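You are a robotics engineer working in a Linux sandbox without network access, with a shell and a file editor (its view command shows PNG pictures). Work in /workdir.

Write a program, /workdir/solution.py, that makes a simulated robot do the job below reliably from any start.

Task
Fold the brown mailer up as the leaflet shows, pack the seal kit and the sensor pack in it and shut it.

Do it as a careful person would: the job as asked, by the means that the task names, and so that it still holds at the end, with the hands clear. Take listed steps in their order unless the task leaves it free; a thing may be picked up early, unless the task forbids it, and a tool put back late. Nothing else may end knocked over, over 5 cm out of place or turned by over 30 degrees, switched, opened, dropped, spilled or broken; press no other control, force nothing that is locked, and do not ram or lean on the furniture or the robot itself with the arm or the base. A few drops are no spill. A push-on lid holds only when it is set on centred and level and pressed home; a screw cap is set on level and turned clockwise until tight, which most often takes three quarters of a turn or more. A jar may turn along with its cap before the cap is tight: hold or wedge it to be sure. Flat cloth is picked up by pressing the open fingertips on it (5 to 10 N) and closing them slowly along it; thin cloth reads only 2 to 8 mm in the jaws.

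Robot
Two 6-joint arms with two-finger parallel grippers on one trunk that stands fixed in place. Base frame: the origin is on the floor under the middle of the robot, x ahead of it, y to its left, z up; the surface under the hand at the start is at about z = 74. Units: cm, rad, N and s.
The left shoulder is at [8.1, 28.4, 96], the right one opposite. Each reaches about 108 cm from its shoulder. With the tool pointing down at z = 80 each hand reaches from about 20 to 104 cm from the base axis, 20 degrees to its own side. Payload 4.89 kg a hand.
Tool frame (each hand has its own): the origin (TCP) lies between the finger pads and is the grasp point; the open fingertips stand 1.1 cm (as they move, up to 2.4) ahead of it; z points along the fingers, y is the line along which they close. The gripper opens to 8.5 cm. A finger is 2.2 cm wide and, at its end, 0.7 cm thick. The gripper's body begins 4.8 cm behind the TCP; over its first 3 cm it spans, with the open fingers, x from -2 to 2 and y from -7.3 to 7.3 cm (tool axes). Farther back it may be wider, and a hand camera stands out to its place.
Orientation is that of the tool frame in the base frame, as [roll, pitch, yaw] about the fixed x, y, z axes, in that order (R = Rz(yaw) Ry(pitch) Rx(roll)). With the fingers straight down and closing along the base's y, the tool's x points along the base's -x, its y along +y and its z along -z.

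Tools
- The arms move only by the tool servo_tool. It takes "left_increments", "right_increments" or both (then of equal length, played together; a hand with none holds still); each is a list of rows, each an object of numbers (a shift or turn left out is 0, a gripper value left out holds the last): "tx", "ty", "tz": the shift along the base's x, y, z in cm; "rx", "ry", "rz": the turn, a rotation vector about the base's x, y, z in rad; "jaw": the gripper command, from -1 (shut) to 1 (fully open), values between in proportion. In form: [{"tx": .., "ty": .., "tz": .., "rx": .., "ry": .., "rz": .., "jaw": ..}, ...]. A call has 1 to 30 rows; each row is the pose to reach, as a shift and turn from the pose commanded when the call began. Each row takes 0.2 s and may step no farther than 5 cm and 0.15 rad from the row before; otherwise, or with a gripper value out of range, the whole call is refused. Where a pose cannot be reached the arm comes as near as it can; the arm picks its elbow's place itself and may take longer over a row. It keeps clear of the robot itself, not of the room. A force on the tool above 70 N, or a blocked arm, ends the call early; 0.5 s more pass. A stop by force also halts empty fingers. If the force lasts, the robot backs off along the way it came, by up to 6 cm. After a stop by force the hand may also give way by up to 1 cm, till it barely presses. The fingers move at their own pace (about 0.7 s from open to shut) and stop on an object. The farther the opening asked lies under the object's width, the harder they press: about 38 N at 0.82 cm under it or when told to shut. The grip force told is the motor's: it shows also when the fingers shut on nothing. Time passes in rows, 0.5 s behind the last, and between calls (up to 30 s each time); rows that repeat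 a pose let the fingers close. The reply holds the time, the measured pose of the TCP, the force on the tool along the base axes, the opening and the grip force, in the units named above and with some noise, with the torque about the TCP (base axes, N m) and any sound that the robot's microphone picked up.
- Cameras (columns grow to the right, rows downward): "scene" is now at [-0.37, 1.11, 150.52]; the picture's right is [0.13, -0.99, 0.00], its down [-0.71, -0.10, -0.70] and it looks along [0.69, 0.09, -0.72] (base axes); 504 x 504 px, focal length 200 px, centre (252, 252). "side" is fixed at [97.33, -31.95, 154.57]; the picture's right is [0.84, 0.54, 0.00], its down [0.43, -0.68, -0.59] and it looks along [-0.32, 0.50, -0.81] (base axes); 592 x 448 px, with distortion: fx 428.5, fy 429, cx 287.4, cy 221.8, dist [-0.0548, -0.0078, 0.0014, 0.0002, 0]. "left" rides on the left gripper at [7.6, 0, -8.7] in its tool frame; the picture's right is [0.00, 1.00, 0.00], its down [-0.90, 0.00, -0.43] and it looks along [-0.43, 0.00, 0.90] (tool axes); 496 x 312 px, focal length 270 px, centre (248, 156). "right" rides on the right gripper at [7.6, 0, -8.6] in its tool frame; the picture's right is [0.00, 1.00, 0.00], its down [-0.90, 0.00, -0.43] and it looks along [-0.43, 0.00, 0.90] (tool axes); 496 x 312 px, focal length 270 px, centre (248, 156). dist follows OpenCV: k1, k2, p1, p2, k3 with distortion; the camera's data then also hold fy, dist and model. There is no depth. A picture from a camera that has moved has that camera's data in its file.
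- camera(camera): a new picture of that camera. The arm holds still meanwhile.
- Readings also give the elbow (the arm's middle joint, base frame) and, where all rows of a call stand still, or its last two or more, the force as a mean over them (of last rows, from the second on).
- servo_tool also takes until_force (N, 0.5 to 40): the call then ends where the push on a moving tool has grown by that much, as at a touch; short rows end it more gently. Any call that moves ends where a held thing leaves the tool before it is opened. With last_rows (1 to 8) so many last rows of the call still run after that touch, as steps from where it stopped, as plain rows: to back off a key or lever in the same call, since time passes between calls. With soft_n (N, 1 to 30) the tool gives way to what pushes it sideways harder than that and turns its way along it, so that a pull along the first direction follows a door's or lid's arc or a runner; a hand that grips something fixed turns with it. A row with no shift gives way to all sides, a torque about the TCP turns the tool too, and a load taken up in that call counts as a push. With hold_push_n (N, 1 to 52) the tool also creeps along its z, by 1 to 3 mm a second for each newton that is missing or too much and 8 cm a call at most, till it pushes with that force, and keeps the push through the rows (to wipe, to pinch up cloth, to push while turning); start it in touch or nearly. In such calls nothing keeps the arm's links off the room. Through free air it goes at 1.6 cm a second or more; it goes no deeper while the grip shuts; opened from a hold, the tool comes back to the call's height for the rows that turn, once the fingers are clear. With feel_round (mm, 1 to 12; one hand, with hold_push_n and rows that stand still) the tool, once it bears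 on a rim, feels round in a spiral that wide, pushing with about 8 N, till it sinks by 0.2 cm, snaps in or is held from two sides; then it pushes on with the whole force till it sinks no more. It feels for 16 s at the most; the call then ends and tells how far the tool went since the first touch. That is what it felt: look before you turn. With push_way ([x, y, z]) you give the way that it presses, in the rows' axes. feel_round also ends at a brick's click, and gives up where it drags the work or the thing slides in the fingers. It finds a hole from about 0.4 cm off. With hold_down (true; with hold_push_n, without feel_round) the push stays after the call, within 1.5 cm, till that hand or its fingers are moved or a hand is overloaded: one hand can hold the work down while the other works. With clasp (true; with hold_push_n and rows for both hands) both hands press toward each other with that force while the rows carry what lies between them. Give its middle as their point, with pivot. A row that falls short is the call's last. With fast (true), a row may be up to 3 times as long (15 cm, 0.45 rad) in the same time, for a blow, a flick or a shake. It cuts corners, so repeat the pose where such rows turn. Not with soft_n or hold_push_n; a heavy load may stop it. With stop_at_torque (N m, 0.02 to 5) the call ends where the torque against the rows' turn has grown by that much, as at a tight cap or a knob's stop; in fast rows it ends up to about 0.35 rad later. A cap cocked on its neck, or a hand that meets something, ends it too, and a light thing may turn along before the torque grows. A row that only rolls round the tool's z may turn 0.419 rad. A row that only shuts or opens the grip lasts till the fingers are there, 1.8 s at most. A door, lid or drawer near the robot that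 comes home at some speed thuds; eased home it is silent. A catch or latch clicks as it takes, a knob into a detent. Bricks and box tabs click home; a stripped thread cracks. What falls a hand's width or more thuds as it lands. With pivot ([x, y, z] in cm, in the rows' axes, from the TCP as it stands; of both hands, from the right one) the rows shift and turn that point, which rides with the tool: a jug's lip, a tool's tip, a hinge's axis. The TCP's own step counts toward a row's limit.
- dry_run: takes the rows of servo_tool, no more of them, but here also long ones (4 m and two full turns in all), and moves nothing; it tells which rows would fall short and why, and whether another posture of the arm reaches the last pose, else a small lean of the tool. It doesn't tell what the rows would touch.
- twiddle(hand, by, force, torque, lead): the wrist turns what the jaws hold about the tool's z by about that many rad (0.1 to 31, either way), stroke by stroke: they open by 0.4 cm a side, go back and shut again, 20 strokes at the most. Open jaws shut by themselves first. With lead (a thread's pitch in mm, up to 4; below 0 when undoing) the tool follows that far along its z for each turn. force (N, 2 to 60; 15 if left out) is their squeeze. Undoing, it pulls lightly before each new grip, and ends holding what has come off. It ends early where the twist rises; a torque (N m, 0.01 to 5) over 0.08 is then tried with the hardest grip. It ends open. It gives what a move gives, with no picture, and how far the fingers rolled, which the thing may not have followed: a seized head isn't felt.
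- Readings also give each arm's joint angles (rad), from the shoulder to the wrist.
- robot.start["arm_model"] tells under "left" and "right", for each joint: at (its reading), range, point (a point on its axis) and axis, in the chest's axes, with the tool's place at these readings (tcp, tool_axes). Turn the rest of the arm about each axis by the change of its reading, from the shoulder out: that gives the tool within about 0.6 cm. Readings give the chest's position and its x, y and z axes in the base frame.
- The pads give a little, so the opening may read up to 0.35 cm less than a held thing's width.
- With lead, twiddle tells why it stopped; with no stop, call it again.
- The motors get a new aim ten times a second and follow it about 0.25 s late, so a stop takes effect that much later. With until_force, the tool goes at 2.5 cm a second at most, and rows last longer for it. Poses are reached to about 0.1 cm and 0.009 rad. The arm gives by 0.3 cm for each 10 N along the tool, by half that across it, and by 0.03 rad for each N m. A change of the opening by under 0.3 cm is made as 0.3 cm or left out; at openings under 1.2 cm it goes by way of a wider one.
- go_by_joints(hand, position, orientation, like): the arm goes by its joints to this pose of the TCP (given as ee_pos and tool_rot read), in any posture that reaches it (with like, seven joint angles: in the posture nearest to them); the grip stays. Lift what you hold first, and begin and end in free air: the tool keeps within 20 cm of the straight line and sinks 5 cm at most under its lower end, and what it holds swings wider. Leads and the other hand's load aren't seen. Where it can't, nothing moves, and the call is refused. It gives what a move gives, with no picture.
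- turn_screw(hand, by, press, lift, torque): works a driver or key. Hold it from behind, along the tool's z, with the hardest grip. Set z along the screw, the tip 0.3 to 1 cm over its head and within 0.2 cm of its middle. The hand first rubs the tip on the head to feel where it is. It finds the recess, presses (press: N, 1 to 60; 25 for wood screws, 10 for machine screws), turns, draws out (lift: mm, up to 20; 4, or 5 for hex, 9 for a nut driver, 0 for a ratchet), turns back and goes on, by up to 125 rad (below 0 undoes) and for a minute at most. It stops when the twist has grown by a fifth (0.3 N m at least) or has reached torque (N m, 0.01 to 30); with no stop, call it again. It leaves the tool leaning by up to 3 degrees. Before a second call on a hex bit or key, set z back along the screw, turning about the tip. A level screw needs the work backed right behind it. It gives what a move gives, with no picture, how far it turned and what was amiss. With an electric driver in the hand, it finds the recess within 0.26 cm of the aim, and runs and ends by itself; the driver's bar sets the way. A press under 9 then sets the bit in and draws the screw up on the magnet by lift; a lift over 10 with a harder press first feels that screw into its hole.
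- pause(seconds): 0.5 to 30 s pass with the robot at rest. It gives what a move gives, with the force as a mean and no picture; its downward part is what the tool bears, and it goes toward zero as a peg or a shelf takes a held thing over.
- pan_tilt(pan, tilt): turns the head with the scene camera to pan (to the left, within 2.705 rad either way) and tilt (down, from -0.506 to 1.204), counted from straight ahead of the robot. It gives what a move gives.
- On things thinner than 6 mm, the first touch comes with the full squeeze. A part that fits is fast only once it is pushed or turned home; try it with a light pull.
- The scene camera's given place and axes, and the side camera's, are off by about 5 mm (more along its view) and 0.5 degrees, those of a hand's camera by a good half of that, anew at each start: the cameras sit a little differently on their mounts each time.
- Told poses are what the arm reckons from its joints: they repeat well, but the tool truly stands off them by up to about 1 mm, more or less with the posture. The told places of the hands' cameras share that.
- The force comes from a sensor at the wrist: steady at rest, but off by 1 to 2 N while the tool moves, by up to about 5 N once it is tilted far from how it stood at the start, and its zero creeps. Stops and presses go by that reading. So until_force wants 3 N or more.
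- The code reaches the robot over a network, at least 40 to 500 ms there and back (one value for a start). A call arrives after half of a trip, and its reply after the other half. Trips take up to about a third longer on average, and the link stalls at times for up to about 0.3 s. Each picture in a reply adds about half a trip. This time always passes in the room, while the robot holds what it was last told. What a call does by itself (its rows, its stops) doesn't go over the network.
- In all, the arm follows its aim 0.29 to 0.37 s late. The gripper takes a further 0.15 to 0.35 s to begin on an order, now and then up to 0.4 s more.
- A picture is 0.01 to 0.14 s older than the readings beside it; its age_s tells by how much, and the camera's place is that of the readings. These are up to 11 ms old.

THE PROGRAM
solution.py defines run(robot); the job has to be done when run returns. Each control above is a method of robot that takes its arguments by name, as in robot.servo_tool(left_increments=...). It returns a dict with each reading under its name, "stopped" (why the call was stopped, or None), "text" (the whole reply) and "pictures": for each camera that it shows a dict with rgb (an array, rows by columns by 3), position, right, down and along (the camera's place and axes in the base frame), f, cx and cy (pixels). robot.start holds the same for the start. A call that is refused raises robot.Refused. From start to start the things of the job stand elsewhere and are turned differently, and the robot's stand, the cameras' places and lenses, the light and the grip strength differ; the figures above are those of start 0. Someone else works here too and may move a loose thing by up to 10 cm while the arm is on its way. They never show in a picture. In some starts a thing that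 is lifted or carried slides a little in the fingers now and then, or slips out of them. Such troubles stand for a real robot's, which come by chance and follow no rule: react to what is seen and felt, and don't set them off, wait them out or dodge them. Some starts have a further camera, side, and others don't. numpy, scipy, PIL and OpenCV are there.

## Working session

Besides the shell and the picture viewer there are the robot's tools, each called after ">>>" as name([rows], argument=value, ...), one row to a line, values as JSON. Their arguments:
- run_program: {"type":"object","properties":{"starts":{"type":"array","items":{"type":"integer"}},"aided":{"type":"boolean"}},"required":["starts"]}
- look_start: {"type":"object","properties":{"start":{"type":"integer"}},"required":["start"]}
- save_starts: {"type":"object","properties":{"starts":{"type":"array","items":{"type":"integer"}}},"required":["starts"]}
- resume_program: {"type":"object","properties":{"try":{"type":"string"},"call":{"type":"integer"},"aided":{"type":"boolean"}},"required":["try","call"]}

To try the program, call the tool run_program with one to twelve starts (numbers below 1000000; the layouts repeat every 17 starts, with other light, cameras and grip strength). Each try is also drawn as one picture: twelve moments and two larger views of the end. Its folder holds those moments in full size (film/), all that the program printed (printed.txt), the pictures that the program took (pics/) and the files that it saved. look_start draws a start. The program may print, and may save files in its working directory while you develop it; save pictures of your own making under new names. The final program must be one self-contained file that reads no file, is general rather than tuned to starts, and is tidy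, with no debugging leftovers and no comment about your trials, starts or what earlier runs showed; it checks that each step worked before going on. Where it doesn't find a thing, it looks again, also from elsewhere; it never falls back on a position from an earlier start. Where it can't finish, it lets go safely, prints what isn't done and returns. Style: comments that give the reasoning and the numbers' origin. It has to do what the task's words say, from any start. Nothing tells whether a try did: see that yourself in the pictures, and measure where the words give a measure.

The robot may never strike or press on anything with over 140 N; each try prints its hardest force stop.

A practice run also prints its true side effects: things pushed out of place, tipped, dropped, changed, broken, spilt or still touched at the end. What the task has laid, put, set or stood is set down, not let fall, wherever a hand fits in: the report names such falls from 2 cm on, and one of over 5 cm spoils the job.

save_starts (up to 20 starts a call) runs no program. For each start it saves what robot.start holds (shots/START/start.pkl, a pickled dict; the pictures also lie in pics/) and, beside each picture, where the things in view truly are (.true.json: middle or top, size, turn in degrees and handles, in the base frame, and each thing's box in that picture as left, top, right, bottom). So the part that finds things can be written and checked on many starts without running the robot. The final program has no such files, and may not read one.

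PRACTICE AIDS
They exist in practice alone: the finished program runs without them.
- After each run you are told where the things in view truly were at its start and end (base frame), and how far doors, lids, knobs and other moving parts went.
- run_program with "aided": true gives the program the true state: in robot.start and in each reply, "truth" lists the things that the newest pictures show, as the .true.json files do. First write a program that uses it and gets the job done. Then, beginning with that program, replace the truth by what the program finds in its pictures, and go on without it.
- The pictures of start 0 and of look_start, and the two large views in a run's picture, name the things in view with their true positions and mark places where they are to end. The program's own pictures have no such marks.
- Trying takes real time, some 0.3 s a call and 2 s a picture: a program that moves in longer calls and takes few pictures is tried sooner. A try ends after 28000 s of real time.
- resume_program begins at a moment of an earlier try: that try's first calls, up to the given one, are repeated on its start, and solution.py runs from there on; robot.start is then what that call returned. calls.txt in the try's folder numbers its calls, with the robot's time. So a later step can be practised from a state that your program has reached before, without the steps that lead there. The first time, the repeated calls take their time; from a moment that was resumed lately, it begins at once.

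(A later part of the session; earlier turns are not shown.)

```bash
cd /workdir && cat kv.py sim.py smoke.py && echo ------- && cat fake.py && echo ------ && ls runs | tail -30
```

```text
from sim import *
import sim,pickle
SHORT={'front':'F','back':'B','lid':'Lid','flap':'T'}
for a_,b_ in (('left','l'),('right','r')):
    SHORT.update({a_+' front ear':b_+'fe',a_+' back ear':b_+'be',a_+' outer':b_+'O',a_+' rim':b_+'W',a_+' inner':b_+'I',a_+' wing':b_+'G'})
def kept(r): return pickle.load(open(glob.glob(f'/workdir/runs/{r}/kept.pkl')[0],'rb'))
def mkview(k,mount=None):
    v=View(k['picture'],k['mount'].copy() if mount is None else mount,k['cast'])
    for h in HANDS: v.hide_gripper(*k['hands'][h],h==k['camera'])
    v.rgb=k['picture']['rgb']; return v
def tangles(k): return {n:k['truth'][s]['now'] for n,s in SHORT.items() if s in k['truth']}
def tbox(k): t=k['truth']['brown mailer']; return Frame(*t['centre'][:2],t['yaw'])
def overlay(v,box,ang,s=1.0,crop=None):
    im=cv2.resize(np.ascontiguousarray(v.rgb[...,::-1]),None,fx=s,fy=s,interpolation=cv2.INTER_CUBIC)
    if box is not None:
        c,_=cv2.findContours(silhouette(v,box,ang,4),cv2.RETR_LIST,cv2.CHAIN_APPROX_NONE)
        for q in c:
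            q=((q[::12,0]+.5)/4*s).astype(int); im[q[:,1].clip(0,im.shape[0]-1),q[:,0].clip(0,im.shape[1]-1)]=(0,0,255)
    h=cv2.resize(v.seen,im.shape[1::-1])==0; im[h]=im[h]*.7+np.array([40,20,0])
    return im
def sheet(ims,n,fn):
    ims=list(ims)+[ims[0]*0]*(-len(ims)%n); cv2.imwrite(fn,np.vstack([np.hstack(ims[k:k+n]) for k in range(0,len(ims),n)]))
import glob
exec(''.join(open(p).read() for p in sorted(glob.glob('/workdir/src/[a-z]_*.py'))))
np.set_printoptions(suppress=True,precision=2,linewidth=200)
def _prism(poly,hx,d=0.3):
    poly=np.array(poly,float); out=[]
    lo,hi=poly.min(0),poly.max(0)
    for a,b in zip(poly,np.roll(poly,-1,0)):
        for f in np.linspace(0,1,int(np.linalg.norm(b-a)/d)+2):
            for x in np.linspace(-hx,hx,int(2*hx/d)+2): out.append((x,*(a+f*(b-a))))
    for y in np.arange(lo[0],hi[0],d*1.5):
        for z in np.arange(lo[1],hi[1],d*1.5):
            if cv2.pointPolygonTest(poly.astype(np.float32),(float(y),float(z)),False)>0: out+= [(hx,y,z),(-hx,y,z)]
    return np.array(out)
_G={}
def gripper(gap):
    k=round(gap,1)
    if k in _G: return _G[k]
    t=tip_ahead(gap); g=gap/2; ky=np.interp(gap,[0,2.1,4.3,8.5],[5.9,6.1,6.3,6.9]); kz=np.interp(gap,[0,4.3,8.5],[-6.2,-7.2,-8.4])
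    P={}
    for s,n in ((1,'+'),(-1,'-')):
        m=np.array([1,s,1])
        P['pad'+n]=_prism([(g,t),(g+.7,t),(g+.7,t-3.75),(g,t-3.75)],1.1)*m
        P['fing'+n]=_prism([(g+.7,t-.6),(g+1.25,t-.6),(g+2.9,t-4.4),(g+2.9,t-5.2),(g+.1,t-4.6),(g+.1,t-3.75)],1.3)*m
        P['link'+n]=_prism([(g+2.9,t-4.4),(ky,kz+.4),(ky-.3,kz-.5),(3,-8.5),(3,-6),(g+2,t-5)],1.1)*m
        P['spr'+n]=_prism([(g+.1,t-3.9),(g+1.3,t-3.9),(1.9,-8),(.7,-8)],1.95)*m
    P['palm']=_prism([(1.8,-4.6),(3.7,-7),(3.7,-8.5),(-3.7,-8.5),(-3.7,-7),(-1.8,-4.6)],1.9,0.5)
    a=np.linspace(0,2*np.pi,40); P['body']=np.array([(r*np.cos(b),r*np.sin(b),z) for b in a for z,r in [(-8.2,2.5),(-8.2,3.75)]+[(z,4.0) for z in np.arange(-9,-27,-1.)]])
    P['box']=_prism([(1.6,-7.6),(1.6,-12),(-1.6,-12),(-1.6,-7.6)],1.1,0.5)+[-3.6,0,0]
    P['cam']=_prism([(2.2,-7.8),(2.2,-12),(-2.2,-12),(-2.2,-7.8)],1.6,0.5)+[8.2,0,0]
    _G[k]=P; return P
def pdist(name,pl,Q):
    R,t=pl[name]; q=(Q-t)@R; poly=np.array(PANELS[name][3],float); a=poly; b=np.roll(poly,-1,0)
    p=q[:,None,:2]; e=b-a; f=np.clip(((p-a)*e).sum(-1)/((e*e).sum(-1)+1e-9),0,1); d=np.linalg.norm(p-a-f[...,None]*e,axis=-1).min(1)
    x,y=q[:,0:1],q[:,1:2]; ins=(((a[:,1]>y)!=(b[:,1]>y))&(x<a[:,0]+(y-a[:,1])*e[:,0]/(e[:,1]+1e-12))).sum(1)%2==1
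    dz=np.abs(q[:,2]-CARD/2)-CARD/2
    return np.where(ins,dz,np.hypot(d,np.maximum(dz,0)))
def check(pose,ang,box=None,lim=0.6,skip=()):
    box=box or Frame(); p,R,gap=pose; pl=fold(ang); out=[]
    G={k:box.local(p+v@R.T) for k,v in gripper(gap).items()}
    for n in list(PANELS)+['table']:
        if n in skip: continue
        d=min(((v[:,2].min() if n=='table' else pdist(n,pl,v).min()),k) for k,v in G.items())
        if d[0]<lim: out.append(f'{n}:{d[1]} {d[0]:.2f}')
    return '; '.join(out)
def draw(items,fn,s=14,views=((0,2),(1,2),(0,1)),box=None,lim=((-24,24),(-16,18),(-2,26))):
    """items: list of (angles,[poses])"""
    box=box or Frame(); rows=[]
    for ang,poses in items:
        pl=fold(ang); ims=[]
        for i,j in views:
            im=np.full((int(max(l[1]-l[0] for l in lim[1:])*s),int((lim[i][1]-lim[i][0])*s),3),255,np.uint8)
            px=lambda Q:np.c_[(Q[:,i]-lim[i][0])*s,im.shape[0]-(Q[:,j]-lim[j][0])*s].astype(np.int32)
            for (p,R,gap),c in zip(poses,((200,120,0),(0,140,0))):
                for v in gripper(gap).values():
                    u=px(box.local(p+v@R.T)); u=u[(u>=0).all(1)&(u[:,0]<im.shape[1])&(u[:,1]<im.shape[0])]; im[u[:,1],u[:,0]]=c
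            for n,(R,t) in pl.items():
                for z in (0,CARD): cv2.polylines(im,[px(np.array([(*q,z) for q in PANELS[n][3]])@R.T+t)],True,(0,0,200),1)
            cv2.rectangle(im,(0,0),(im.shape[1]-1,im.shape[0]-1),(0,0,0)); ims.append(im)
        rows.append(np.hstack(ims))
    cv2.imwrite(fn,np.vstack(rows))
def arms_clear(pl,pr):
    import kin
    ql,el=kin.ARM['left'].reach(pl[0],pl[1]); qr,er=kin.ARM['right'].reach(pr[0],pr[1])
    c=kin.clear(ql,qr,pl[2]/4.25-1,pr[2]/4.25-1)
    return f'err {el:.1f} {er:.1f} clear {c[0]:.1f} {c[1]}/{c[2]} low {kin.low("left",ql)[0]:.0f} {kin.low("right",qr)[0]:.0f}'
from scipy.spatial import cKDTree
def gg(a,b):
    A=np.vstack([a[0]+v@a[1].T for v in gripper(a[2]).values()]); B=np.vstack([b[0]+v@b[1].T for v in gripper(b[2]).values()])
    return round(float(cKDTree(A).query(B[::3])[0].min()),1)
"""runs the dev build against a stub that returns a saved start with truth: catches typos in the first steps"""
import pickle,json,runpy,glob,os
st=pickle.load(open('/workdir/shots/4/start.pkl','rb'))
t=json.load(open(glob.glob('/workdir/shots/4/pics/*scene.true.json')[0])); st['truth']=t if isinstance(t,list) else t.get('things',t)
class R:
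    start=st
    class Refused(Exception): pass
    n=0
    def __getattr__(s,n):
        def f(**k):
            s.n+=1
            if s.n>12: raise KeyError('enough')
            return {**st,'stopped':None}
        return f
os.chdir('/tmp'); runpy.run_path('/workdir/solution.py')['run'](R()); print(open('log.txt').read()[:1500])
-------
"""Runs the job against a robot that only integrates poses; reports reach and clearance."""
import sys
from sim import *
import sim, kin, geo
G=sim.__dict__
def mk(edge,b0,items):
    st=geo.start(0); pose={h:[np.array(st[h+'_ee_pos']),Rotation.from_euler('xyz',st[h+'_tool_rot']).as_matrix(),8.5] for h in HANDS}
    q={h:kin.ARM[h].q0.copy() for h in HANDS}; log={}; 
    class Rb:
        start=st; t=0; n=0
        def reply(s,stop=None):
            r={'stopped':stop}
            for h,(p,R,g) in pose.items(): r.update({h+'_ee_pos':p,h+'_tool_rot':Rotation.from_matrix(R).as_euler('xyz'),h+'_finger_gap':g,h+'_contact_force':[0,0,0],h+'_gripper_force':20})
            return r
        def pause(s,seconds): s.t+=seconds; return s.reply()
        def servo_tool(s,left_increments=None,right_increments=None,**o):
            inc={'left':left_increments,'right':right_increments}; n=len(left_increments or right_increments); p0={h:list(pose[h]) for h in HANDS}; s.t+=.2*n+.8; s.n+=1
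            f=sys._getframe(); names=[]
            while f: names.append(f.f_code.co_name); f=f.f_back
            tag='/'.join([x for x in names if x not in('servo_tool','move','move_both','stay','mk','<module>','travel_both')][:3][::-1])
            if 'touch' in names:
                h='left' if left_increments else 'right'; pose[h][0]=pose[h][0]-(.6 if 'get_under' in names else 1.1)*Z; return s.reply('as much as was asked')
            for k in range(n):
                for h in HANDS:
                    if inc[h]:
                        r=inc[h][k]; pose[h]=[p0[h][0]+[r['tx'],r['ty'],r['tz']],Rotation.from_rotvec([r['rx'],r['ry'],r['rz']]).as_matrix()@p0[h][1],(r['jaw']+1)*4.25]
                        q0=q[h]; q[h],e=kin.ARM[h].ik(pose[h][0],pose[h][1],q[h])
                        if e>.3: log.setdefault((tag,h+' reach'),[]).append(-e)
                        if np.abs(q0-q[h]).max()>.5: log.setdefault((tag,h+' jump'),[]).append(-np.abs(q0-q[h]).max())
                if k%2==0 or k==n-1:
                    c=kin.clear(q['left'],q['right'],pose['left'][2]/4.25-1,pose['right'][2]/4.25-1)
                    if c[0]<3.5: log.setdefault((tag,f'{c[1]}/{c[2]}'),[]).append(c[0])
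                    if ('travel' in names or 'travel_both' in names or 'put_in' in names or 'push_aside' in names) and job.eyes.box:
                        for h in HANDS:
                            if inc[h] and pose[h][0][2]<101:
                                for w in check(pose[h],job.eyes.folds,job.eyes.box,.45).split('; '):
                                    if w: log.setdefault((tag,h+' '+w.rsplit(' ',1)[0]),[]).append(float(w.split()[-1]))
            return s.reply()
    rb=Rb(); job=Job(rb); E=job.eyes; state={'box':Frame(*b0)}
    for n in('LOG','SEEN','ITEM','NEED','KEEP'): G[n]=lambda *a,**k:None
    E.calibrated=True; G["print"]=lambda *a,**k:None
    E.picture=lambda c:c
    def fm(): E.withdraw(*HANDS); E.edge=edge; E.box=state['box']
    E.find_mailer=fm
    G['fit']=lambda v,b,a,*x,**k:(b,a,1.)
    sl=job.folder.slide
    def slide(h,b,g,at): sl(h,b,g,at); state['box']=g
    job.folder.slide=slide
    def fi(v,n,h):
        if v in HANDS and abs(pose[v][2]-ITEMS[n]['size'][1]+.5)<.05: return pose[v][0],0,True
        return vec(*items[n][:2],h),items[n][2],True
    G['find_item']=fi
    job.packer.holds=lambda *a:True
    lg=job.packer.let_go
    def let_go(h,n,*a): items[n]=(*pose[h][0][:2],0); lg(h,n,*a)
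    job.packer.let_go=let_go
    job.arms.force=lambda h:np.zeros(3) if sys._getframe(1).f_locals.get('free') is None else -20*sys._getframe(1).f_locals['inward']
    for s in job.steps(): s(); print(s.__name__,round(rb.t),rb.n,end='; ')
    print()
    for k,v in log.items(): print('  ',*k,round(min(v),2),len(v))
if __name__=='__main__':
    for i,e in [(int(a.split(':')[0]),float(a.split(':')[1])) for a in sys.argv[1:]]:
        T=geo.truth(i); g=lambda n:(*T[n]['centre'][:2],T[n]['yaw'])
        mk(e,g('brown mailer'),{n:g(n) for n in ITEMS})
------
012_start2
013_start3
014_start3
015_start3
016_start3
017_start3
018_start3
019_start3
020_start3
021_start3
022_start3
023_start3
024_start3
026_start1
026_start2
027_start2
028_start2
029_start4
029_start5
029_start6
029_start7
029_start8
029_start9
030_start4
030_start5
030_start6
030_start7
030_start8
030_start9
031_start6
```

```bash
cd /workdir && cat runs/030_start4/log.txt | cut -c1-200 | head -220
```

```text
3 search 0.95 edge 50.0 M[67.7, 4.4, 74.1] -135.0 
8 seal kit [60.9 32.4] 32 True err [-0.12 -0.17] -0 z74.8
11 gripped 4.91 16.4 M[67.7, 4.4, 74.1] -135.0 
12 JUMP seal kit [61.0, 32.5, 74.8] 32.0 -> [78.2, 41.0, 75.7] 0.0 [array([78., 41., 77.]), array([ 55., -36., 106.])]
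12 carried True M[67.7, 4.4, 74.1] -135.0 
13 set down 0.05 M[67.7, 4.4, 74.1] -135.0 
18 sensor pack [ 65.  -36.7] 178 True err [0.18 0.17] -0 z74.8
21 gripped 4.35 16.6 M[67.7, 4.4, 74.1] -135.0 
22 JUMP sensor pack [64.8, -36.7, 74.8] -3.0 -> [77.9, -41.0, 75.8] 0.0 [array([ 55.,  36., 106.]), array([ 78., -41.,  78.])]
22 carried True M[67.7, 4.4, 74.1] -135.0 
23 set down 0.06 M[67.7, 4.4, 74.1] -135.0 
32 SEEN t59 [67.6  4.7] -135.0 err [-0.1  -0.31] 0.0 q0.97 
36 JUMP brown mailer [67.7, 4.4, 74.1] -135.0 -> [66.4, 2.6, 74.1] -134.0 [array([69.,  0., 76.]), array([ 60., -16., 103.])]
36 ht; 37 JUMP brown mailer [66.4, 2.6, 74.1] -134.0 -> [61.2, 0.5, 74.1] -99.0 [array([63., -0., 75.]), array([ 60., -15., 103.])]
38 JUMP brown mailer [61.2, 0.5, 74.1] -99.0 -> [65.1, -1.8, 74.1] -68.0 [array([68., -1., 75.]), array([ 60., -15., 103.])]
39 JUMP brown mailer [65.1, -1.8, 74.1] -68.0 -> [62.8, -3.2, 74.1] -38.0 [array([63., -0., 75.]), array([ 60., -15., 103.])]
40 JUMP brown mailer [62.8, -3.2, 74.1] -38.0 -> [66.5, -3.8, 74.1] -32.0 [array([68., -1., 75.]), array([ 60., -15., 103.])]
40 dragged l[-0.15  3.23  0.28] F[-2.1 -3.8  8.5] M[-1.7  0.2] -32 
45 search 0.93 edge 50.7 M[66.5, -3.8, 74.1] -32.0 
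48 SEEN t109 [66.4 -3.4] -31.5 err [-0.3   0.29] 0.1 q0.99 
52 JUMP brown mailer [66.5, -3.8, 74.1] -32.0 -> [65.2, -2.4, 74.1] -30.0 [array([ 58.,  17., 103.]), array([67.,  1., 75.])]
52 ht; 53 JUMP brown mailer [65.2, -2.4, 74.1] -30.0 -> [68.1, -4.9, 74.1] -6.0 [array([ 58.,  17., 104.]), array([68., -0., 75.])]
53 dragged r[0.18 3.51 0.2 ] F[-1.2 -3.3  9.4] M[-0.1 -0.9] -6 
58 search 0.93 edge 50.7 M[68.2, -4.9, 74.2] -6.0 
61 SEEN t143 [68.  -4.5] -5.9 err [-0.24  0.39] 0.3 q0.99 
65 ht; 66 JUMP brown mailer [67.8, -3.5, 74.1] -6.0 -> [68.6, -4.8, 74.1] -1.0 [array([ 58.,  16., 103.]), array([68., -1., 75.])]
66 dragged r[0.16 3.36 0.26] F[-2.2 -3.  10.9] M[ 0.4 -0.8] -1 
71 search 0.93 edge 50.7 M[68.6, -4.7, 74.2] -1.0 
74 SEEN t173 [68.5 -4.3] -0.8 err [-0.15  0.36] -0.2 q0.98 
86 SEEN t213 [68.6 -4.7] -0.8 err [0.02 0.03] -0.2 q0.96 
[[-0.    0.22  0.69  0.43  0.18 -0.26  0.79]
 [-0.1  -0.03 -0.08  0.02 -0.12  0.28  1.01]]
86 == get_ready M[68.6, -4.7, 74.2] -1.0 
89 hold l[0.09 0.99 0.81] F[-5.1  1.2 38.2] M[ 0.1 -0. ] -0 
91 table r[  2.9  -11.53   0.04] F[-0.2 -0.3  2.2] M[ 0.1 -0. ] -0 
93 push 0.00 8.4 r[  2.83 -10.72   0.03] F[-0.5 -1.8  2. ] M[ 0.1 -0. ] -0 
94 push 0.20 4.3 r[  2.85 -10.69   0.02] F[-1.3 -6.3  2.2] M[ 0.1 -0. ] -0 
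95 push 0.37 1.5 r[  2.82 -10.68   0.03] F[ 0.6 -8.9  1.5] M[ 0.1 -0. ] -0 
96 push 0.43 -1.5 r[  2.85 -10.68   0.03] F[ -1.9 -12.1   2.1] M[ 0.1 -0. ] -0 
97 lift r[  2.85 -10.6    0.99] F[  0.3 -10.5  -1. ] M[ 0.1 -0. ] -0 F9
98 second r[ -2.79 -10.61   0.11] F[  1.2 -11.2  -0.2] M[ 0.1 -0. ] -0 F8
99 ramp r[-2.86 -9.28  1.65] F[ 2.8 -7.9  0.7] M[ 0.1 -0. ] -0 F28
100 130 r[ 0.02 -3.63  3.29] F[ 0.8 -4.1  2.8] M[ 0.1 -0. ] -0 F128
101 137 r[ 0.01 -3.19  3.01] F[ 1.3 -3.6  4. ] M[ 0.1 -0. ] -0 F134
102 143 r[ 0.03 -2.97  2.83] F[ 1.1 -5.4  7.1] M[ 0.1 -0. ] -0 F138 lfe-6 rfe-6
103 149 r[ 0.02 -2.72  2.54] F[ 0.  -7.3  9.7] M[ 0.1 -0. ] -0 F142 lfe-16 rfe-16
105 back r[-0.01 -8.43  3.19] F[ 2.6 -0.3  1.7] M[0.1 0.1] -0 F86 lfe-9 rfe-9
106 ht; 111 SEEN t292 [68.7 -4.6] -0.8 err [-0.01  0.01] 0.1 q0.96 
114 hold r[-14.95  -0.93   0.88] F[-2.7 -1.8 39.2] M[ 0. -0.] -0 F86 lfe-9 rfe-9
116 table l[-2.92 26.49  0.05] F[-0.8 -1.4  2.4] M[ 0. -0.] -0 F86 lfe-9 rfe-9?
118 push 0.00 5.3 l[-2.87 25.85  0.08] F[-1.8  0.1  4. ] M[ 0. -0.] -0 F86 lfe-9 rfe-9?
119 push 0.20 1.5 l[-2.81 25.76  0.07] F[-1.8  4.3  3.9] M[ 0. -0.] -0 F86 lfe-9 rfe-9?
120 push 0.26 0.1 l[-2.82 25.76  0.07] F[-0.3  5.7  3.9] M[ 0. -0.] -0 F86 lfe-9 rfe-9?
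121 lift l[-2.8  25.66  0.98] F[ 0.3  4.4 -1. ] M[ 0.  -0.1] -0 F86 lfe-9 rfe-9?
122 second l[ 2.93 25.6   0.07] F[-0.   3.5  0.3] M[ 0.  -0.1] -0 F86 Lid2 lfe-9 rfe-9?
123 ramp l[ 2.88 24.39  1.63] F[ 1.6  0.8 -1.2] M[ 0.1 -0.2] -1 F86 B4 Lid4 lfe-9 rfe-9?
124 125 l[ 0.05 -4.22 15.16] F[0.1 0.8 0. ] M[ 0.1 -0.2] -1 F86 B117 Lid10 T3 lfe-9 rfe-9
126 off l[ 0.   20.41 11.16] F[ 0.4  0.2 -1.2] M[ 0.1 -0.2] -0 F86 B65 T2 lfe-9 rfe-9?
127 in l[-0.    9.72  1.96] F[ 0.5 -0.1 -1.1] M[ 0.1 -0.2] -0 F86 B65 T2 lfe-9 rfe-9?
128 85 l[0.03 6.77 3.71] F[ 1.1  1.5 -1.1] M[ 0.1 -0.2] -0 F86 B81 T2 lfe-9 rfe-9?
129 130 l[0.01 3.81 3.27] F[0.7 2.9 0.8] M[ 0.1 -0.2] -0 F86 B126 T2? lfe-9 rfe-9?
130 137 l[0.02 3.38 2.94] F[-0.1  2.9  1.9] M[ 0.1 -0.2] -0 F86 B134 T2? lfe-9 rfe-9?
131 143 l[0.01 3.2  2.76] F[-1.7  6.7  3.7] M[ 0.1 -0.2] -0 F86 B138 T2? lfe-9 lbe-3 rfe-9? rbe-3
132 149 l[0.04 3.   2.56] F[-2.4  9.1  7.7] M[ 0.1 -0.2] -0 F86 B141 T2? lfe-9 lbe-8 rfe-9? rbe-8
135 back l[ 0.05 15.01  3.6 ] F[ 0.8 -0.3 -1.3] M[ 0.1 -0.3] -1 F86 B85 lfe-9 lbe-5 rfe-9? rbe-5
136 ht; 141 SEEN t392 [68.7 -4.7] -1.4 err [-0.07  0.24] 0.4 q0.97 
141 == raise_walls M[68.8, -4.9, 74.2] -2.0 F86 B85 lfe-9 lbe-5 rfe-9 rbe-5?
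145 took 0.27 l[-2.94 -5.19  2.95] F[-0.4 -0.5  0.1] M[0.1 0.1] -1 F89 B84 lfe-9 lbe-5 rfe-9 rbe-5?
146 JUMP brown mailer [68.8, -4.6, 74.2] -2.0 -> [61.7, -3.0, 74.2] -90.0 [array([57.,  1., 79.]), array([ 56., -36., 106.])]
151 SEEN t418 [61.7 -3. ] -90.4 err [-0.04  0.03] -0.4 q0.85 F79/86
151 == turn_box M[61.7, -3.0, 74.1] -90.0 F86? B82? lfe-9 lbe-5 rfe-9 rbe-5
155 inside l[-2.99 -0.97  0.63] F[-2.5 -9.1 35.7] M[ 0. -0.] 0 F86 B82 lfe-9 lbe-5 rfe-9 rbe-5
158 ear 60 r[11.41 -3.26  2.46] F[ 0.6 -0.1  1.3] M[0.  0.1] 0 F91 B82 lfe-9 lbe-5 rfe52 rbe-5
159 ear 130 r[ 7.99 -1.46  2.49] F[1.7 0.6 1.4] M[0.  0.1] 0 F89 B82 lfe-9 lbe-5 rfe117 rbe-5
160 ear 160 r[ 6.04 -2.74  2.47] F[1.3 1.6 1.3] M[0.  0.1] 0 F81 B82 lfe-9 lbe-5 rfe151 rbe-5
163 ear off r[15.43 -2.59  7.46] F[0.1 1.6 0.8] M[0.  0.1] 0 F80 B82 lfe-9 lbe-5 rfe91 rbe-5?
166 ear 60 r[11.01  3.09  2.48] F[1.5 4.4 1.1] M[0.  0.1] -1 F80 B90 lfe-9 lbe-5 rfe91 rbe59
167 ear 130 r[7.71 1.87 2.45] F[1.  0.7 1.1] M[0.  0.1] -1 F80 B88 lfe-9 lbe-5 rfe91 rbe122
168 ear 160 r[5.96 2.98 2.44] F[0.7 0.7 0.8] M[0.  0.1] -1 F80 B79 lfe-9 lbe-5 rfe91 rbe150
171 ear off r[15.08  2.56  7.43] F[0.8 2.6 1.1] M[0.  0.1] -1 F80 B78 lfe-9 lbe-5 rfe91 rbe89
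173 SEEN t506 [61.8 -2.9] -90.1 err [-0.13 -0.14] 0.4 q0.96 F89/80
178 SEEN t516 [61.7 -2.5] -90.5 err [-0.09  0.03] 0.5 q0.95 
182 inside r[ 2.97 -0.99  0.61] F[ 1.7 -7.4 34.2] M[ 0.1 -0. ] -0 F80 B78 lfe-9 lbe-5 rfe91 rbe89
185 ear 60 l[-11.46  -3.46   2.43] F[-0.6 -1.4 -0.5] M[0.1 0.1] -0 F91 B78 lfe50 lbe-5 rfe91 rbe89
186 ear 130 l[-8.05 -1.62  2.4 ] F[-1.5 -0.3  0.5] M[0.1 0.1] -0 F90 B78 lfe118 lbe-5 rfe91 rbe89
187 ear 160 l[-6.07 -2.89  2.38] F[-0.6  0.4  0.3] M[0.1 0.1] -0 F81 B78 lfe153 lbe-5 rfe91 rbe89
190 ear off l[-15.45  -2.64   7.41] F[ 0.6 -0.4 -0.5] M[0.1 0.1] -0 F80 B78 lfe92 lbe-5? rfe91 rbe89
193 ear 60 l[-11.03   3.04   2.41] F[-1.4  1.4 -1.5] M[-0.   0.1] 1 F80 B90 lfe92 lbe58 rfe91 rbe89
194 ear 130 l[-7.79  1.77  2.42] F[-2.  -1.2 -0.5] M[-0.   0.1] 1 F80 B87 lfe92 lbe119 rfe91 rbe89
195 ear 160 l[-6.05  2.92  2.39] F[-0.5 -1.1  0.2] M[-0.   0.1] 1 F80 B80 lfe92 lbe149 rfe91 rbe89
198 ear off l[-15.15   2.46   7.4 ] F[ 0.2  0.5 -2.3] M[-0.   0.1] 1 F80 B78 lfe92 lbe89 rfe91 rbe89
201 front in l[-6.04 -6.46  4.38] F[ 0.3 -0.7 -0.9] M[-0.   0.1] 1 F89 B78 lfe92 lbe89 rfe91 rbe89
206 back in l[-9.51  5.63 11.46] F[ 0.6  6.  -2.1] M[-0.   0.2] 1 F86 B89 Lid5 lG19 lfe92 lbe89 rfe91 rbe89
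208 square l[-17.01   8.74  11.48] F[ 0.3  1.  -2.2] M[-0.   0.2] 1 F86 B85 Lid2 lG7 lfe92 lbe89 rfe91 rbe89
210 SEEN t631 [61.8 -2.5] -90.4 err [ 0.04 -0.05] 0.0 q0.94 
212 table l[-21.41  -2.9    0.05] F[1.  0.1 2.3] M[-0.   0.1] 0 F86 B85 Lid2 lG7? lfe92 lbe89? rfe91 rbe89
214 push 0.00 2.8 l[-20.61  -2.84   0.06] F[-2.6 -0.5  1.8] M[-0.   0.1] 0 F86 B85 Lid2 lG7? lfe92 lbe89? rfe91 rbe89
215 push 0.11 -1.0 l[-20.61  -2.83   0.06] F[-6.3 -1.9  2.5] M[-0.   0.1] 0 F86 B85 Lid2 lG7? lfe92 lbe89? rfe91 rbe89
216 lift l[-20.54  -2.84   1.07] F[-4.5 -1.4  0. ] M[-0.   0.1] 0 F86 B85 Lid2 lG7? lfe92 lbe89? lO3 lW2 lI2 rfe91 rbe89
217 second l[-20.55   2.82   0.1 ] F[-5.8 -2.3  0.6] M[-0.   0.1] 0 F86 B85 Lid2 lG7? lfe92 lbe89? lO2 lW2 lI2 rfe91 rbe89
218 ramp l[-19.22   2.92   1.69] F[-0.5 -0.1 -1.6] M[-0.   0.1] 0 F86 B85 lG7? lfe92 lbe89? lO8 lW6 lI5 rfe91 rbe89
219 side 50 l[-16.09   0.05   6.63] F[-0.9  0.7 -2.3] M[-0.   0.1] 0 F86 B85 lG7 lfe92 lbe88 lO43 lW8 lI7 rfe91 rbe89
220 side 80 l[-11.45   0.05   8.91] F[-1.1 -0.6 -1.8] M[-0.   0.1] 0 F86 B85 lG7 lfe92 lbe88 lO75 lW7 lI6 rfe91 rbe89
221 side 100 l[-8.14  0.03  8.98] F[-2.5  0.9 -1.6] M[-0.   0.1] 0 F86 B85 lG7 lfe92 lbe91 lO90 lW13 lI10 rfe91 rbe89
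224 side off l[-20.9   -0.     5.78] F[ 0.4  0.  -1.2] M[-0.   0.1] 0 F86 B85 lG7? lfe92 lbe89? lO50 rfe91 rbe89
226 SEEN t676 [61.9 -2.6] -90.2 err [ 0.08 -0.03] -0.1 q0.96 
228 upright l[-13.14  -0.51   7.54] F[-1.1 -0.2 -0.7] M[-0.1  0. ] 0 F86 B85 lG7 lfe92 lbe89 lO86 lW2 lI2 rfe91 rbe89
229 level l[-8.39 -0.44  5.33] F[-0.6 -1.4  2.2] M[-0.1  0. ] 0 F86 B85 lG7 lfe92 lbe91 lO90 lW80 lI11 rfe91 rbe89
231 creased l[-8.03 -0.47  4.66] F[0.4 0.4 2.3] M[-0.1  0. ] 0 F86 B85 lG7 lfe92 lbe90 lO90 lW95 lI10 rfe91 rbe89
232 down l[-7.19 -0.49  3.34] F[ 0.9 -0.5  3.8] M[-0.1  0. ] 0 F86 B86 lG7 lfe92 lbe90 lO90 lW98 lI29 rfe91 rbe89
233 ht; 234 close 3.32 0.7 l[-7.4  -0.52  2.55] F[2.3 1.  1.8] M[-0.1  0. ] 0 F86 B86 lG7 lfe91 lbe90 lO90 lW98 lI43 rfe91 rbe89
235 close 2.52 1.7 l[-7.75 -0.49  2.21] F[ 0.1 -2.3  2.1] M[-0.1  0. ] 0 F86 B86 lG7 lfe91 lbe90 lO90 lW99 lI56 rfe91 rbe89
236 ht; 237 close 2.16 1.5 l[-8.03 -0.5   2.25] F[ 3.5 -1.8  0.4] M[-0.1  0. ] 0 F86 B86 lG7 lfe89 lbe89 lO89 lW97 lI64 rfe91 rbe89
238 close 1.96 9.3 l[-8.1  -0.48  2.27] F[7.3 1.1 0.2] M[-0.1  0. ] 0 F86 B86 lG7 lfe89 lbe89 lO89 lW89 lI74 rfe91 rbe89
239 close 1.60 13.4 l[-8.27 -0.48  2.35] F[7.4 0.  0. ] M[-0.1  0. ] 0 F86 B86 lG7 lfe89 lbe89 lO89 lW78 lI90 rfe91 rbe89
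240 shut 0.92 22.7 l[-8.56 -0.47  2.41] F[-1.3 -1.2  3.5] M[-0.1  0. ] 0 F86 B86 lG7 lfe90 lbe90 lO90 lW70 lI110 rfe91 rbe89
241 open l[-8.57 -0.48  2.53] F[ 1.  -0.8 -0.1] M[-0.1  0. ] 0 F86 B86 lG7 lfe89 lbe89 lO90 lW78 lI101 rfe91 rbe89
242 up l[-8.49 -0.5   8.35] F[ 0.9 -1.3  0. ] M[-0.1  0. ] 0 F86 B86 lG7 lfe89 lbe89 lO90 lW78 lI101 rfe91 rbe89
244 heard click, click
245 rim l[-8.39 -0.51  5.81] F[ 1.1 -2.8 14.3] M[-0.1  0. ] 0 F88 B88 lG7 lfe90 lbe90 lO90 lW85 lI95 rfe91 rbe89
246 up l[-8.46 -0.52  8.1 ] F[ 0.4 -0.7 -0.6] M[-0.1  0. ] 0 F88 B88 lG7 lfe89 lbe89 lO90 lW85 lI95 rfe91 rbe89
248 SEEN t737 [61.9 -2.5] -90.4 err [0.01 0.02] -0.0 q0.92 lW90/85 lI90/95
253 SEEN t746 [61.8 -2.9] -90.2 err [-0.03  0.06] 0.3 q0.96 lW90/85 lI90/94
259 inside l[-2.99 -1.05  0.61] F[-2.  -9.5 36.1] M[ 0.  -0.1] 0 F88 B88 lG7 lfe89 lbe89 lO90 lW85 lI94 rfe91 rbe89
261 table r[21.34  2.81  0.05] F[0.6 0.2 2.6] M[0. 0.] 0 F88 B88 lG7 lfe89 lbe89 lO90 lW85 lI94 rfe91? rbe89?
263 push 0.00 3.2 r[20.57  2.81  0.08] F[3.9 0.5 1.9] M[0. 0.] 0 F88 B88 lG7 lfe89 lbe89 lO90 lW85 lI94 rfe91? rbe89?
264 push 0.13 0.2 r[20.57  2.81  0.07] F[6.5 0.5 1.9] M[0. 0.] 0 F88 B88 lG7 lfe89 lbe89 lO90 lW85 lI94 rfe91? rbe89?
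265 lift r[20.51  2.8   1.03] F[5.9 1.6 0.6] M[0. 0.] 0 F88 B88 lG7 lfe89 lbe89 lO90 lW85 lI94 rfe91? rbe89? rO3 rW2 rI2
266 second r[20.5  -2.83  0.12] F[5.6 1.3 0.8] M[0. 0.] 0 F88 B88 lG7 lfe89 lbe89 lO90 lW85 lI94 rfe91? rbe89? rO2 rW2 rI2
267 ramp r[19.23 -2.87  1.68] F[1.2 2.3 1.1] M[0. 0.] 0 F88 B88 lG7 lfe89 lbe89 lO90 lW85 lI94 rfe91? rbe89? rO8 rW6 rI6
268 side 50 r[16.03 -0.03  6.57] F[1.7 2.9 1.5] M[0. 0.] 0 F88 B88 lG7? lfe89 lbe89 lO90 lW85 lI94 rfe91 rbe89? rO43 rW8 rI7
269 side 80 r[11.44 -0.01  8.85] F[2.3 2.  1.8] M[0. 0.] 0 F88 B88 lG7? lfe89 lbe89 lO90 lW85 lI94 rfe91 rbe89? rO76 rW7 rI6
270 side 100 r[8.1  0.02 8.89] F[3.9 1.5 1.3] M[0. 0.] 0 F88 B88 lG7? lfe89 lbe89 lO90 lW85 lI94 rfe91 rbe89? rO90 rW14 rI11
273 side off r[20.88  0.05  5.73] F[0.5 2.8 1.3] M[0. 0.] 0 F88 B88 lG7 lfe89 lbe89 lO90 lW85 lI94 rfe91 rbe89? rO50?
275 SEEN t807 [61.8 -2.7] -90.3 err [-0.24  0.05] -0.0 q0.96 lW90/85 lI90/94
277 upright r[13.18 -0.51  7.51] F[1.3 0.5 0.7] M[ 0.2 -0. ] 0 F88 B88 lG7? lfe89 lbe89 lO90 lW85 lI94 rfe91 rbe89? rO87 rW2 rI2
278 level r[ 8.4  -0.52  5.4 ] F[ 1.3 -0.1  3.7] M[ 0.2 -0. ] 0 F88 B88? lG7? lfe89 lbe89 lO90 lW85 lI94 rfe91 rbe90 rO90 rW78 rI11
280 creased r[ 8.02 -0.5   4.61] F[1.2 0.7 3. ] M[ 0.2 -0. ] 0 F88 B88 lG7? lfe89 lbe89 lO90 lW85 lI94 rfe91 rbe90 rO90 rW96 rI9
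281 down r[ 7.13 -0.5   3.31] F[0.6 0.3 3.6] M[ 0.2 -0. ] 0 F88 B88 lG7? lfe89 lbe89 lO90 lW85 lI94 rfe90 rbe90 rO90 rW100 rI26
282 ht; 283 close 3.37 2.0 r[ 7.47 -0.46  2.62] F[ 0.9 -0.8  4.7] M[ 0.2 -0. ] 0 F88 B88 lG7? lfe89 lbe89 lO90 lW85 lI94 rfe90 rbe90 rO90 rW99 rI40
284 close 2.57 3.1 r[ 7.88 -0.48  2.42] F[3.  0.  6.5] M[ 0.2 -0. ] 0 F88 B88 lG7? lfe89 lbe89 lO90 lW85 lI94 rfe90 rbe90 rO90 rW99 rI53
285 close 2.16 3.1 r[ 8.09 -0.48  2.3 ] F[1.5 2.2 2.4] M[ 0.2 -0. ] 0 F88 B88 lG7? lfe89 lbe89 lO90 lW85 lI94 rfe89 rbe89 rO89 rW98 rI61
286 close 2.07 15.7 r[ 8.21 -0.53  2.27] F[-2.1 -0.7  0.9] M[0.2 0.1] 0 F88 B88 lG7? lfe89 lbe89 lO90 lW85 lI94 rfe89 rbe89 rO89 rW95 rI66
287 close 1.68 17.1 r[ 8.4  -0.52  2.36] F[-1.8 -2.8  2.6] M[0.2 0.1] 0 F88 B88 lG7? lfe89 lbe89 lO90 lW85 lI94 rfe89 rbe89 rO89 rW80 rI87
288 shut 0.92 17.7 r[ 8.64 -0.49  2.37] F[ 3.6 -2.1  3.7] M[0.2 0.1] 0 F88 B88 lG7? lfe89 lbe89 lO90 lW85 lI94 rfe90 rbe90 rO90 rW74 rI107
289 open r[ 8.65 -0.48  2.48] F[0.1 0.7 0.3] M[0.2 0.1] 0 F88 B88 lG7? lfe89 lbe89 lO90 lW85 lI94 rfe89 rbe89 rO90 rW79 rI100
290 up r[ 8.49 -0.47  8.29] F[-0.1 -0.1 -0.2] M[0.2 0.1] 0 F88 B88 lG7? lfe89 lbe89 lO90 lW85 lI94 rfe89 rbe89? rO90 rW80 rI99
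292 heard click, click
293 rim r[ 8.45 -0.42  5.79] F[ 0.1 -1.2 13.9] M[0.2 0.1] 0 F89 B88? lG7? lfe89 lbe89 lO90 lW85 lI94 rfe90 rbe90 rO90 rW83 rI96
294 up r[ 8.46 -0.43  8.2 ] F[ 0.2  0.8 -0.1] M[0.2 0.1] 0 F89 B89 lG7? lfe89 lbe89 lO90 lW85 lI94 rfe89 rbe90? rO90 rW83 rI96
296 SEEN t866 [61.9 -2.6] -90.0 err [-0.28  0.04] 0.5 q0.98 lW90/85 lI90/94 rW90/83 rI90/96
301 SEEN t876 [61.8 -2.4] -90.1 err [-0.14  0.04] 0.4 q0.95 lW90/85 lI90/94 rW90/83 rI90/96
301 == fold_tray M[61.8, -2.5, 74.1] -90.0 F89? B89? lG7 lfe89 lbe89? lO90 lW85 lI94 rfe89 rbe90? rO90 rW83 rI96
306 seal kit [78.1 40.9] 0 True err [-0.09 -0.06] 0 z74.8
309 gripped 4.91 15.9 M[61.8, -2.5, 74.1] -90.0 F89? B89? lG7 lfe89? lbe89 lO90 lW85 lI94 rfe89 rbe89 rO90 rW83 rI96
310 JUMP seal kit [78.2, 41.0, 74.8] 0.0 -> [62.3, 17.7, 75.8] 0.0 [array([62., 18., 77.]), array([ 56., -36., 105.])]
311 JUMP seal kit [62.3, 17.7, 75.8] 0.0 -> [62.3, -0.6, 82.0] 0.0 [array([62., -1., 84.]), array([ 56., -36., 105.])]
312 in hand [ 0.08 -0.11  1.15] True True M[61.8, -2.5, 74.1] -90.0 F89 B89 lG7 lfe89 lbe89 lO90 lW85 lI94 rfe89? rbe89? rO90? rW83 rI96
312 seal kit [62.3 -0.7] 1 True err [-0.04 -0.09] 1 z82.0
314 JUMP seal kit [62.2, -0.6, 82.1] 0.0 -> [62.2, -0.5, 75.1] 0.0 [array([62., -1., 77.]), array([ 56., -36., 105.])]
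314 set down -0.01 M[61.8, -2.5, 74.1] -90.0 F89 B89 lG7? lfe89 lbe89 lO90 lW85 lI94 rfe89? rbe89 rO90 rW83 rI96
319 JUMP seal kit [62.2, -0.5, 75.1] 0.0 -> [62.4, 1.6, 75.1] -5.0 [array([62., -3., 77.]), array([ 56., -36., 105.])]
322 seal kit [-3.9  0.5] 175 True err [-0.04 -0.05] -0 z75.1
322 sensor pack not seen
329 sensor pack [ 77.9 -41. ] 179 True err [0.05 0.03] -1 z74.8
332 gripped 4.35 16.8 M[61.8, -2.5, 74.1] -90.0 F89? B89 lG7 lfe89 lbe89? lO90? lW85 lI94? rfe89 rbe89 rO90 rW83 rI96
333 JUMP sensor pack [77.9, -40.9, 74.8] 0.0 -> [62.2, -22.4, 75.8] 0.0 [array([ 56.,  36., 106.]), array([ 62., -22.,  78.])]
334 JUMP sensor pack [62.2, -22.4, 75.8] 0.0 -> [62.1, -4.7, 82.0] 0.0 [array([ 56.,  36., 106.]), array([62., -5., 84.])]
335 in hand [ 0.1  -0.03  1.15] True True M[61.8, -2.5, 74.1] -90.0 F89 B89 lG7? lfe89? lbe89? lO90? lW85 lI94 rfe89 rbe89 rO90 rW83 rI96
335 sensor pack [62.2 -4.7] 0 True err [0.15 0.05] 0 z82.0
337 JUMP sensor pack [62.1, -4.7, 82.0] 0.0 -> [62.1, -4.7, 75.1] 0.0 [array([ 56.,  36., 106.]), array([62., -5., 77.])]
337 set down 0.01 M[61.8, -2.5, 74.1] -90.0 F89 B89 lG7? lfe89 lbe89? lO90 lW85 lI94 rfe89 rbe89 rO90 rW83 rI96
342 seal kit [-4.2  0.5] 176 True err [-0.05  0.09] 1 z75.1
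342 sensor pack [2.3 0.2] 180 True err [-0.07  0.04] -0 z75.1
342 == pack M[61.8, -2.5, 74.1] -90.0 F89 B89 lG7 lfe89? lbe89? lO90? lW85 lI94? rfe89 rbe89 rO90 rW83 rI96
345 SEEN t969 [61.8 -2.4] -90.0 err [-0.12  0.03] 0.5 q0.95 lW90/85 lI90/94 rW90/83 rI90/96
348 rim r[ 9.02 -0.67  5.69] F[ 3.4 -1.4 26.4] M[0.1 0.1] -0 F89 B89 Lid-2 lG7? rG-2 lfe89? lbe89? lO90? lW85 lI94 rfe90 rbe90 rO90 rW83 rI96
351 wing 60 l[-10.26   2.96   9.33] F[-1.7  2.  -2.5] M[ 0.  -0.2] 1 F89? B89? Lid-2? lG54 rG-6 lfe89 lbe90 lO90 lW85 lI94 rfe90 rbe90 rO90 rW83 rI96
352 wing 130 l[-6.78  1.83  9.31] F[-2.9 -0.5 -2.2] M[ 0.  -0.2] 2 F89? B89? lG128 rG-3 lfe89? lbe90 lO90 lW85 lI94 rfe90 rbe90 rO90 rW83 rI96
353 wing 165 l[-4.9   3.13  9.25] F[-1.4 -2.2 -0.8] M[ 0.  -0.1] 1 F89? B89? Lid-2 lG162 rG-2 lfe89? lbe89 lO90 lW85 lI94 rfe90 rbe90 rO90 rW83 rI96
356 wing off l[-13.94   2.58  11.16] F[ 0.4  0.5 -1.6] M[ 0.  -0.1] 1 F89 B89? Lid-2 lG96 rG-2 lfe89? lbe89 lO90 lW85 lI94? rfe90 rbe90 rO90 rW83 rI96
357 ht; 362 SEEN t1027 [61.7 -2.2] -88.6 err [-0.06  0.  ] 0.4 q0.97 lW90/85 lI90/94 rW90/83 rI90/96
365 rim l[-8.88 -0.74  5.76] F[-0.9 -3.2 28.6] M[ 0.1 -0. ] -0 F90 B89 lG96 rG-2? lfe90 lbe89 lO90 lW85 lI94 rfe89? rbe89? rO90? rW83 rI96
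368 wing 60 r[10.38  3.15  9.27] F[3.5 5.8 1.1] M[ 0.2 -0.1] -1 tilt1 F90? B89? lG96 rG46 lfe90 lbe90 lO90 lW85 lI94 rfe90 rbe90 rO90 rW83 rI96
369 wing 130 r[6.82 2.01 9.25] F[2.9 1.2 0.4] M[ 0.1 -0.1] -1 tilt1 F90? B89? lG96 rG128 lfe90 lbe90 lO90 lW85 lI94 rfe90? rbe90 rO90 rW83 rI96
370 wing 165 r[4.95 3.34 9.3 ] F[1.  0.3 1.6] M[ 0.1 -0.1] -1 F90? B89? Lid-2 lG96 rG162 lfe90 lbe90 lO90 lW85 lI94 rfe90? rbe89 rO90 rW83 rI96
373 wing off r[14.07  2.71 11.24] F[0.6 3.  1.7] M[ 0.1 -0. ] -1 F90 B89? Lid-2 lG96 rG96 lfe90 lbe90 lO90 lW85 lI94 rfe89? rbe89 rO90 rW83 rI96?
375 SEEN t1078 [61.7 -2.1] -90.3 err [-0.16  0.05] -0.8 q1.00 lW90/85 lI90/94 rW90/83 rI90/96
378 flap held 0.32 r[ 1.03  5.26 16.59] F[0.4 0.  1.4] M[ 0.3 -0. ] 0 F90 B90 lG96 rG96 lfe90 lbe90 lO90 lW85 lI94 rfe89? rbe89? rO90? rW83 rI96?
379 flap 50 r[ 0.99  5.68 16.57] F[-2.4 -1.8  0.7] M[ 0.5 -0. ] -1 tilt1 F90 B88 Lid-2 T43 lG96 rG96 lfe89 lbe89 lO90 lW85 lI94 rfe89? rbe89? rO90? rW83 rI96?
380 flap 100 r[ 1.17  6.79 15.77] F[ 4.7 -0.7  4.8] M[ 0.5 -0. ] 0 tilt1 F90 B87 Lid-8 T93 lG96 rG96 lfe89 lbe89 lO90 lW85 lI94 rfe89? rbe89? rO90? rW83 rI96?
384 flap off r[ 1.08  1.93 21.38] F[-0.4  1.   0.4] M[0.4 0.1] 0 F90 B89 T45 lG96 rG96 lfe89 lbe89 lO90 lW85 lI94 rfe89? rbe89? rO90? rW83 rI96?
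386 SEEN t1107 [61.9 -2.3] -90.8 err [-0.23  0.07] -0.3 q1.00 lW90/85 lI90/94 rW90/83 rI90/96
388 tuck 8 70 r[ 0.03  2.83 16.45] F[0.1 1.1 2.3] M[ 0.2 -0.1] 1 F90 B91 Lid10 T63 lG96 rG96 lfe90 lbe90 lO90 lW85 lI94 rfe89? rbe89? rO90? rW83 rI96?
389 tuck 22 95 r[ 0.05  0.43 13.65] F[ 0.2 -0.8  5.4] M[ 0.2 -0.1] 1 F90 B91 Lid24 T90 lG96 rG96 lfe90 lbe90 lO90 lW85 lI94 rfe89? rbe89? rO90? rW83 rI96?
390 tuck 34 111 r[ 0.05 -0.54 11.57] F[ 1.7 -2.5  5.9] M[ 0.2 -0.1] 1 F90 B91 Lid36 T108 lG96 rG96 lfe90 lbe90 lO90 lW85 lI94 rfe89? rbe89? rO90? rW83 rI96?
391 tuck 50 113 r[ 0.07 -1.73  9.64] F[ 0.2 -2.5  4.6] M[ 0.2 -0.1] 1 F90 B91 Lid52 T112 lG96 rG96 lfe90 lbe90 lO90 lW85 lI94 rfe89? rbe89? rO90? rW83 rI96?
392 tuck 60 113 r[ 0.12 -2.37  8.34] F[ 0.5 -2.1  3.7] M[ 0.2 -0.1] 1 F90 B91 Lid60 T111 lG96 rG96 lfe90 lbe90 lO90 lW85 lI94 rfe89? rbe89? rO90? rW83 rI96?
393 tuck 67 111 r[ 0.1  -2.77  7.45] F[-0.1 -2.1  2.9] M[ 0.2 -0.1] 1 F90 B91? Lid67 T108 lG96 rG96 lfe90 lbe90 lO90 lW85 lI94 rfe89 rbe89? rO90? rW83 rI96?
394 lid 69 3.4 30 r[ 0.06 -2.83  7.37] F[ 0.3 -1.1  3. ] M[ 0.2 -0.1] 1 F90 B91? Lid67 T106 lG96 rG96 lfe90 lbe90 lO90 lW85 lI94 rfe89 rbe89? rO90? rW83 rI96?
395 lid 72 3.4 30 r[ 0.04 -2.93  7.31] F[0.5 0.3 4.9] M[ 0.2 -0.1] 1 F89 B91? Lid70 T102 lG96 rG96 lfe90 lbe90 lO90 lW85 lI94 rfe89 rbe89? rO90? rW83 rI96?
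396 lid 75 3.4 30 r[ 0.06 -3.11  7.22] F[0.3 0.4 4. ] M[ 0.2 -0.1] 1 F89 B91? Lid72 T102 lG96 rG96 lfe90 lbe90 lO90 lW85 lI94 rfe89 rbe89? rO90? rW83 rI96?
397 lid 79 3.4 30 r[ 0.01 -3.3   6.88] F[-0.6  0.2  4. ] M[ 0.2 -0.1] 1 F89 B91 Lid78 T99 lG96 rG96 lfe90 lbe90 lO90 lW85 lI94 rfe89? rbe89? rO90? rW83 rI96?
398 lid 83 3.4 30 r[ 0.04 -3.39  6.71] F[0.5 0.4 3.8] M[ 0.2 -0.1] 1 F89 B91 Lid81 T97 lG96 rG96 lfe90 lbe90 lO90 lW85 lI94 rfe89? rbe89? rO90? rW83 rI96?
399 lid 86 3.4 30 r[ 0.03 -3.42  6.32] F[0.4 1.3 3.8] M[ 0.2 -0.1] 1 F89 B91 Lid84 T95 lG96 rG96 lfe90 lbe90 lO90 lW85 lI94 rfe89? rbe89? rO90? rW83 rI96?
400 home r[ 0.03 -3.39  5.54] F[ 1.6 -0.2  9.8] M[ 0.2 -0.1] 1 F90 B91 Lid92 T88 lG96 rG96 lfe90 lbe90 lO90 lW85 lI94 rfe89? rbe89? rO90? rW83 rI96?
401 held r[ 0.03 -3.4   5.53] F[ 1.3 -0.4  9.2] M[ 0.2 -0.1] 1 F89 B91 Lid92 T88 lG96 rG96 lfe90 lbe90 lO90 lW85 lI94 rfe89? rbe89? rO90? rW83 rI96?
402 lid off r[ 0.06 -3.48 10.13] F[ 0.1  0.7 -0.2] M[ 0.2 -0.1] 1 F89 B91 Lid92 T88 lG96 rG96 lfe90 lbe90 lO90 lW85 lI94 rfe89? rbe89? rO90? rW83 rI96?
403 ht; 408 SEEN t1170 [61.8 -2.4] -90.2 err [-0.09  0.05] 0.1 q1.00 lW90/85 lI90/94 rW90/83 rI90/96 Lid88/92
409 == shut M[61.8, -2.5, 74.1] -90.0 F89? B91? Lid92? T88? lG96 rG96 lfe90 lbe90 lO90 lW85 lI94 rfe89 rbe90 rO90 rW83 rI96
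```

```bash
cd /workdir && ls runs/030_start4 runs/030_start4/film | head -50; ls runs/*.png | tail
```

```text
runs/030_start4:
calls.txt
film
film.png
joints.pkl
kept.pkl
log.txt
pics
printed.txt
solution.py

runs/030_start4/film:
00_0s.png
01_35s.png
02_92s.png
03_131s.png
04_169s.png
05_242s.png
06_397s.png
07_559s.png
08_700s.png
09_821s.png
10_1016s.png
11_1176s.pngls: cannot access 'runs/*.png': No such file or directory
```

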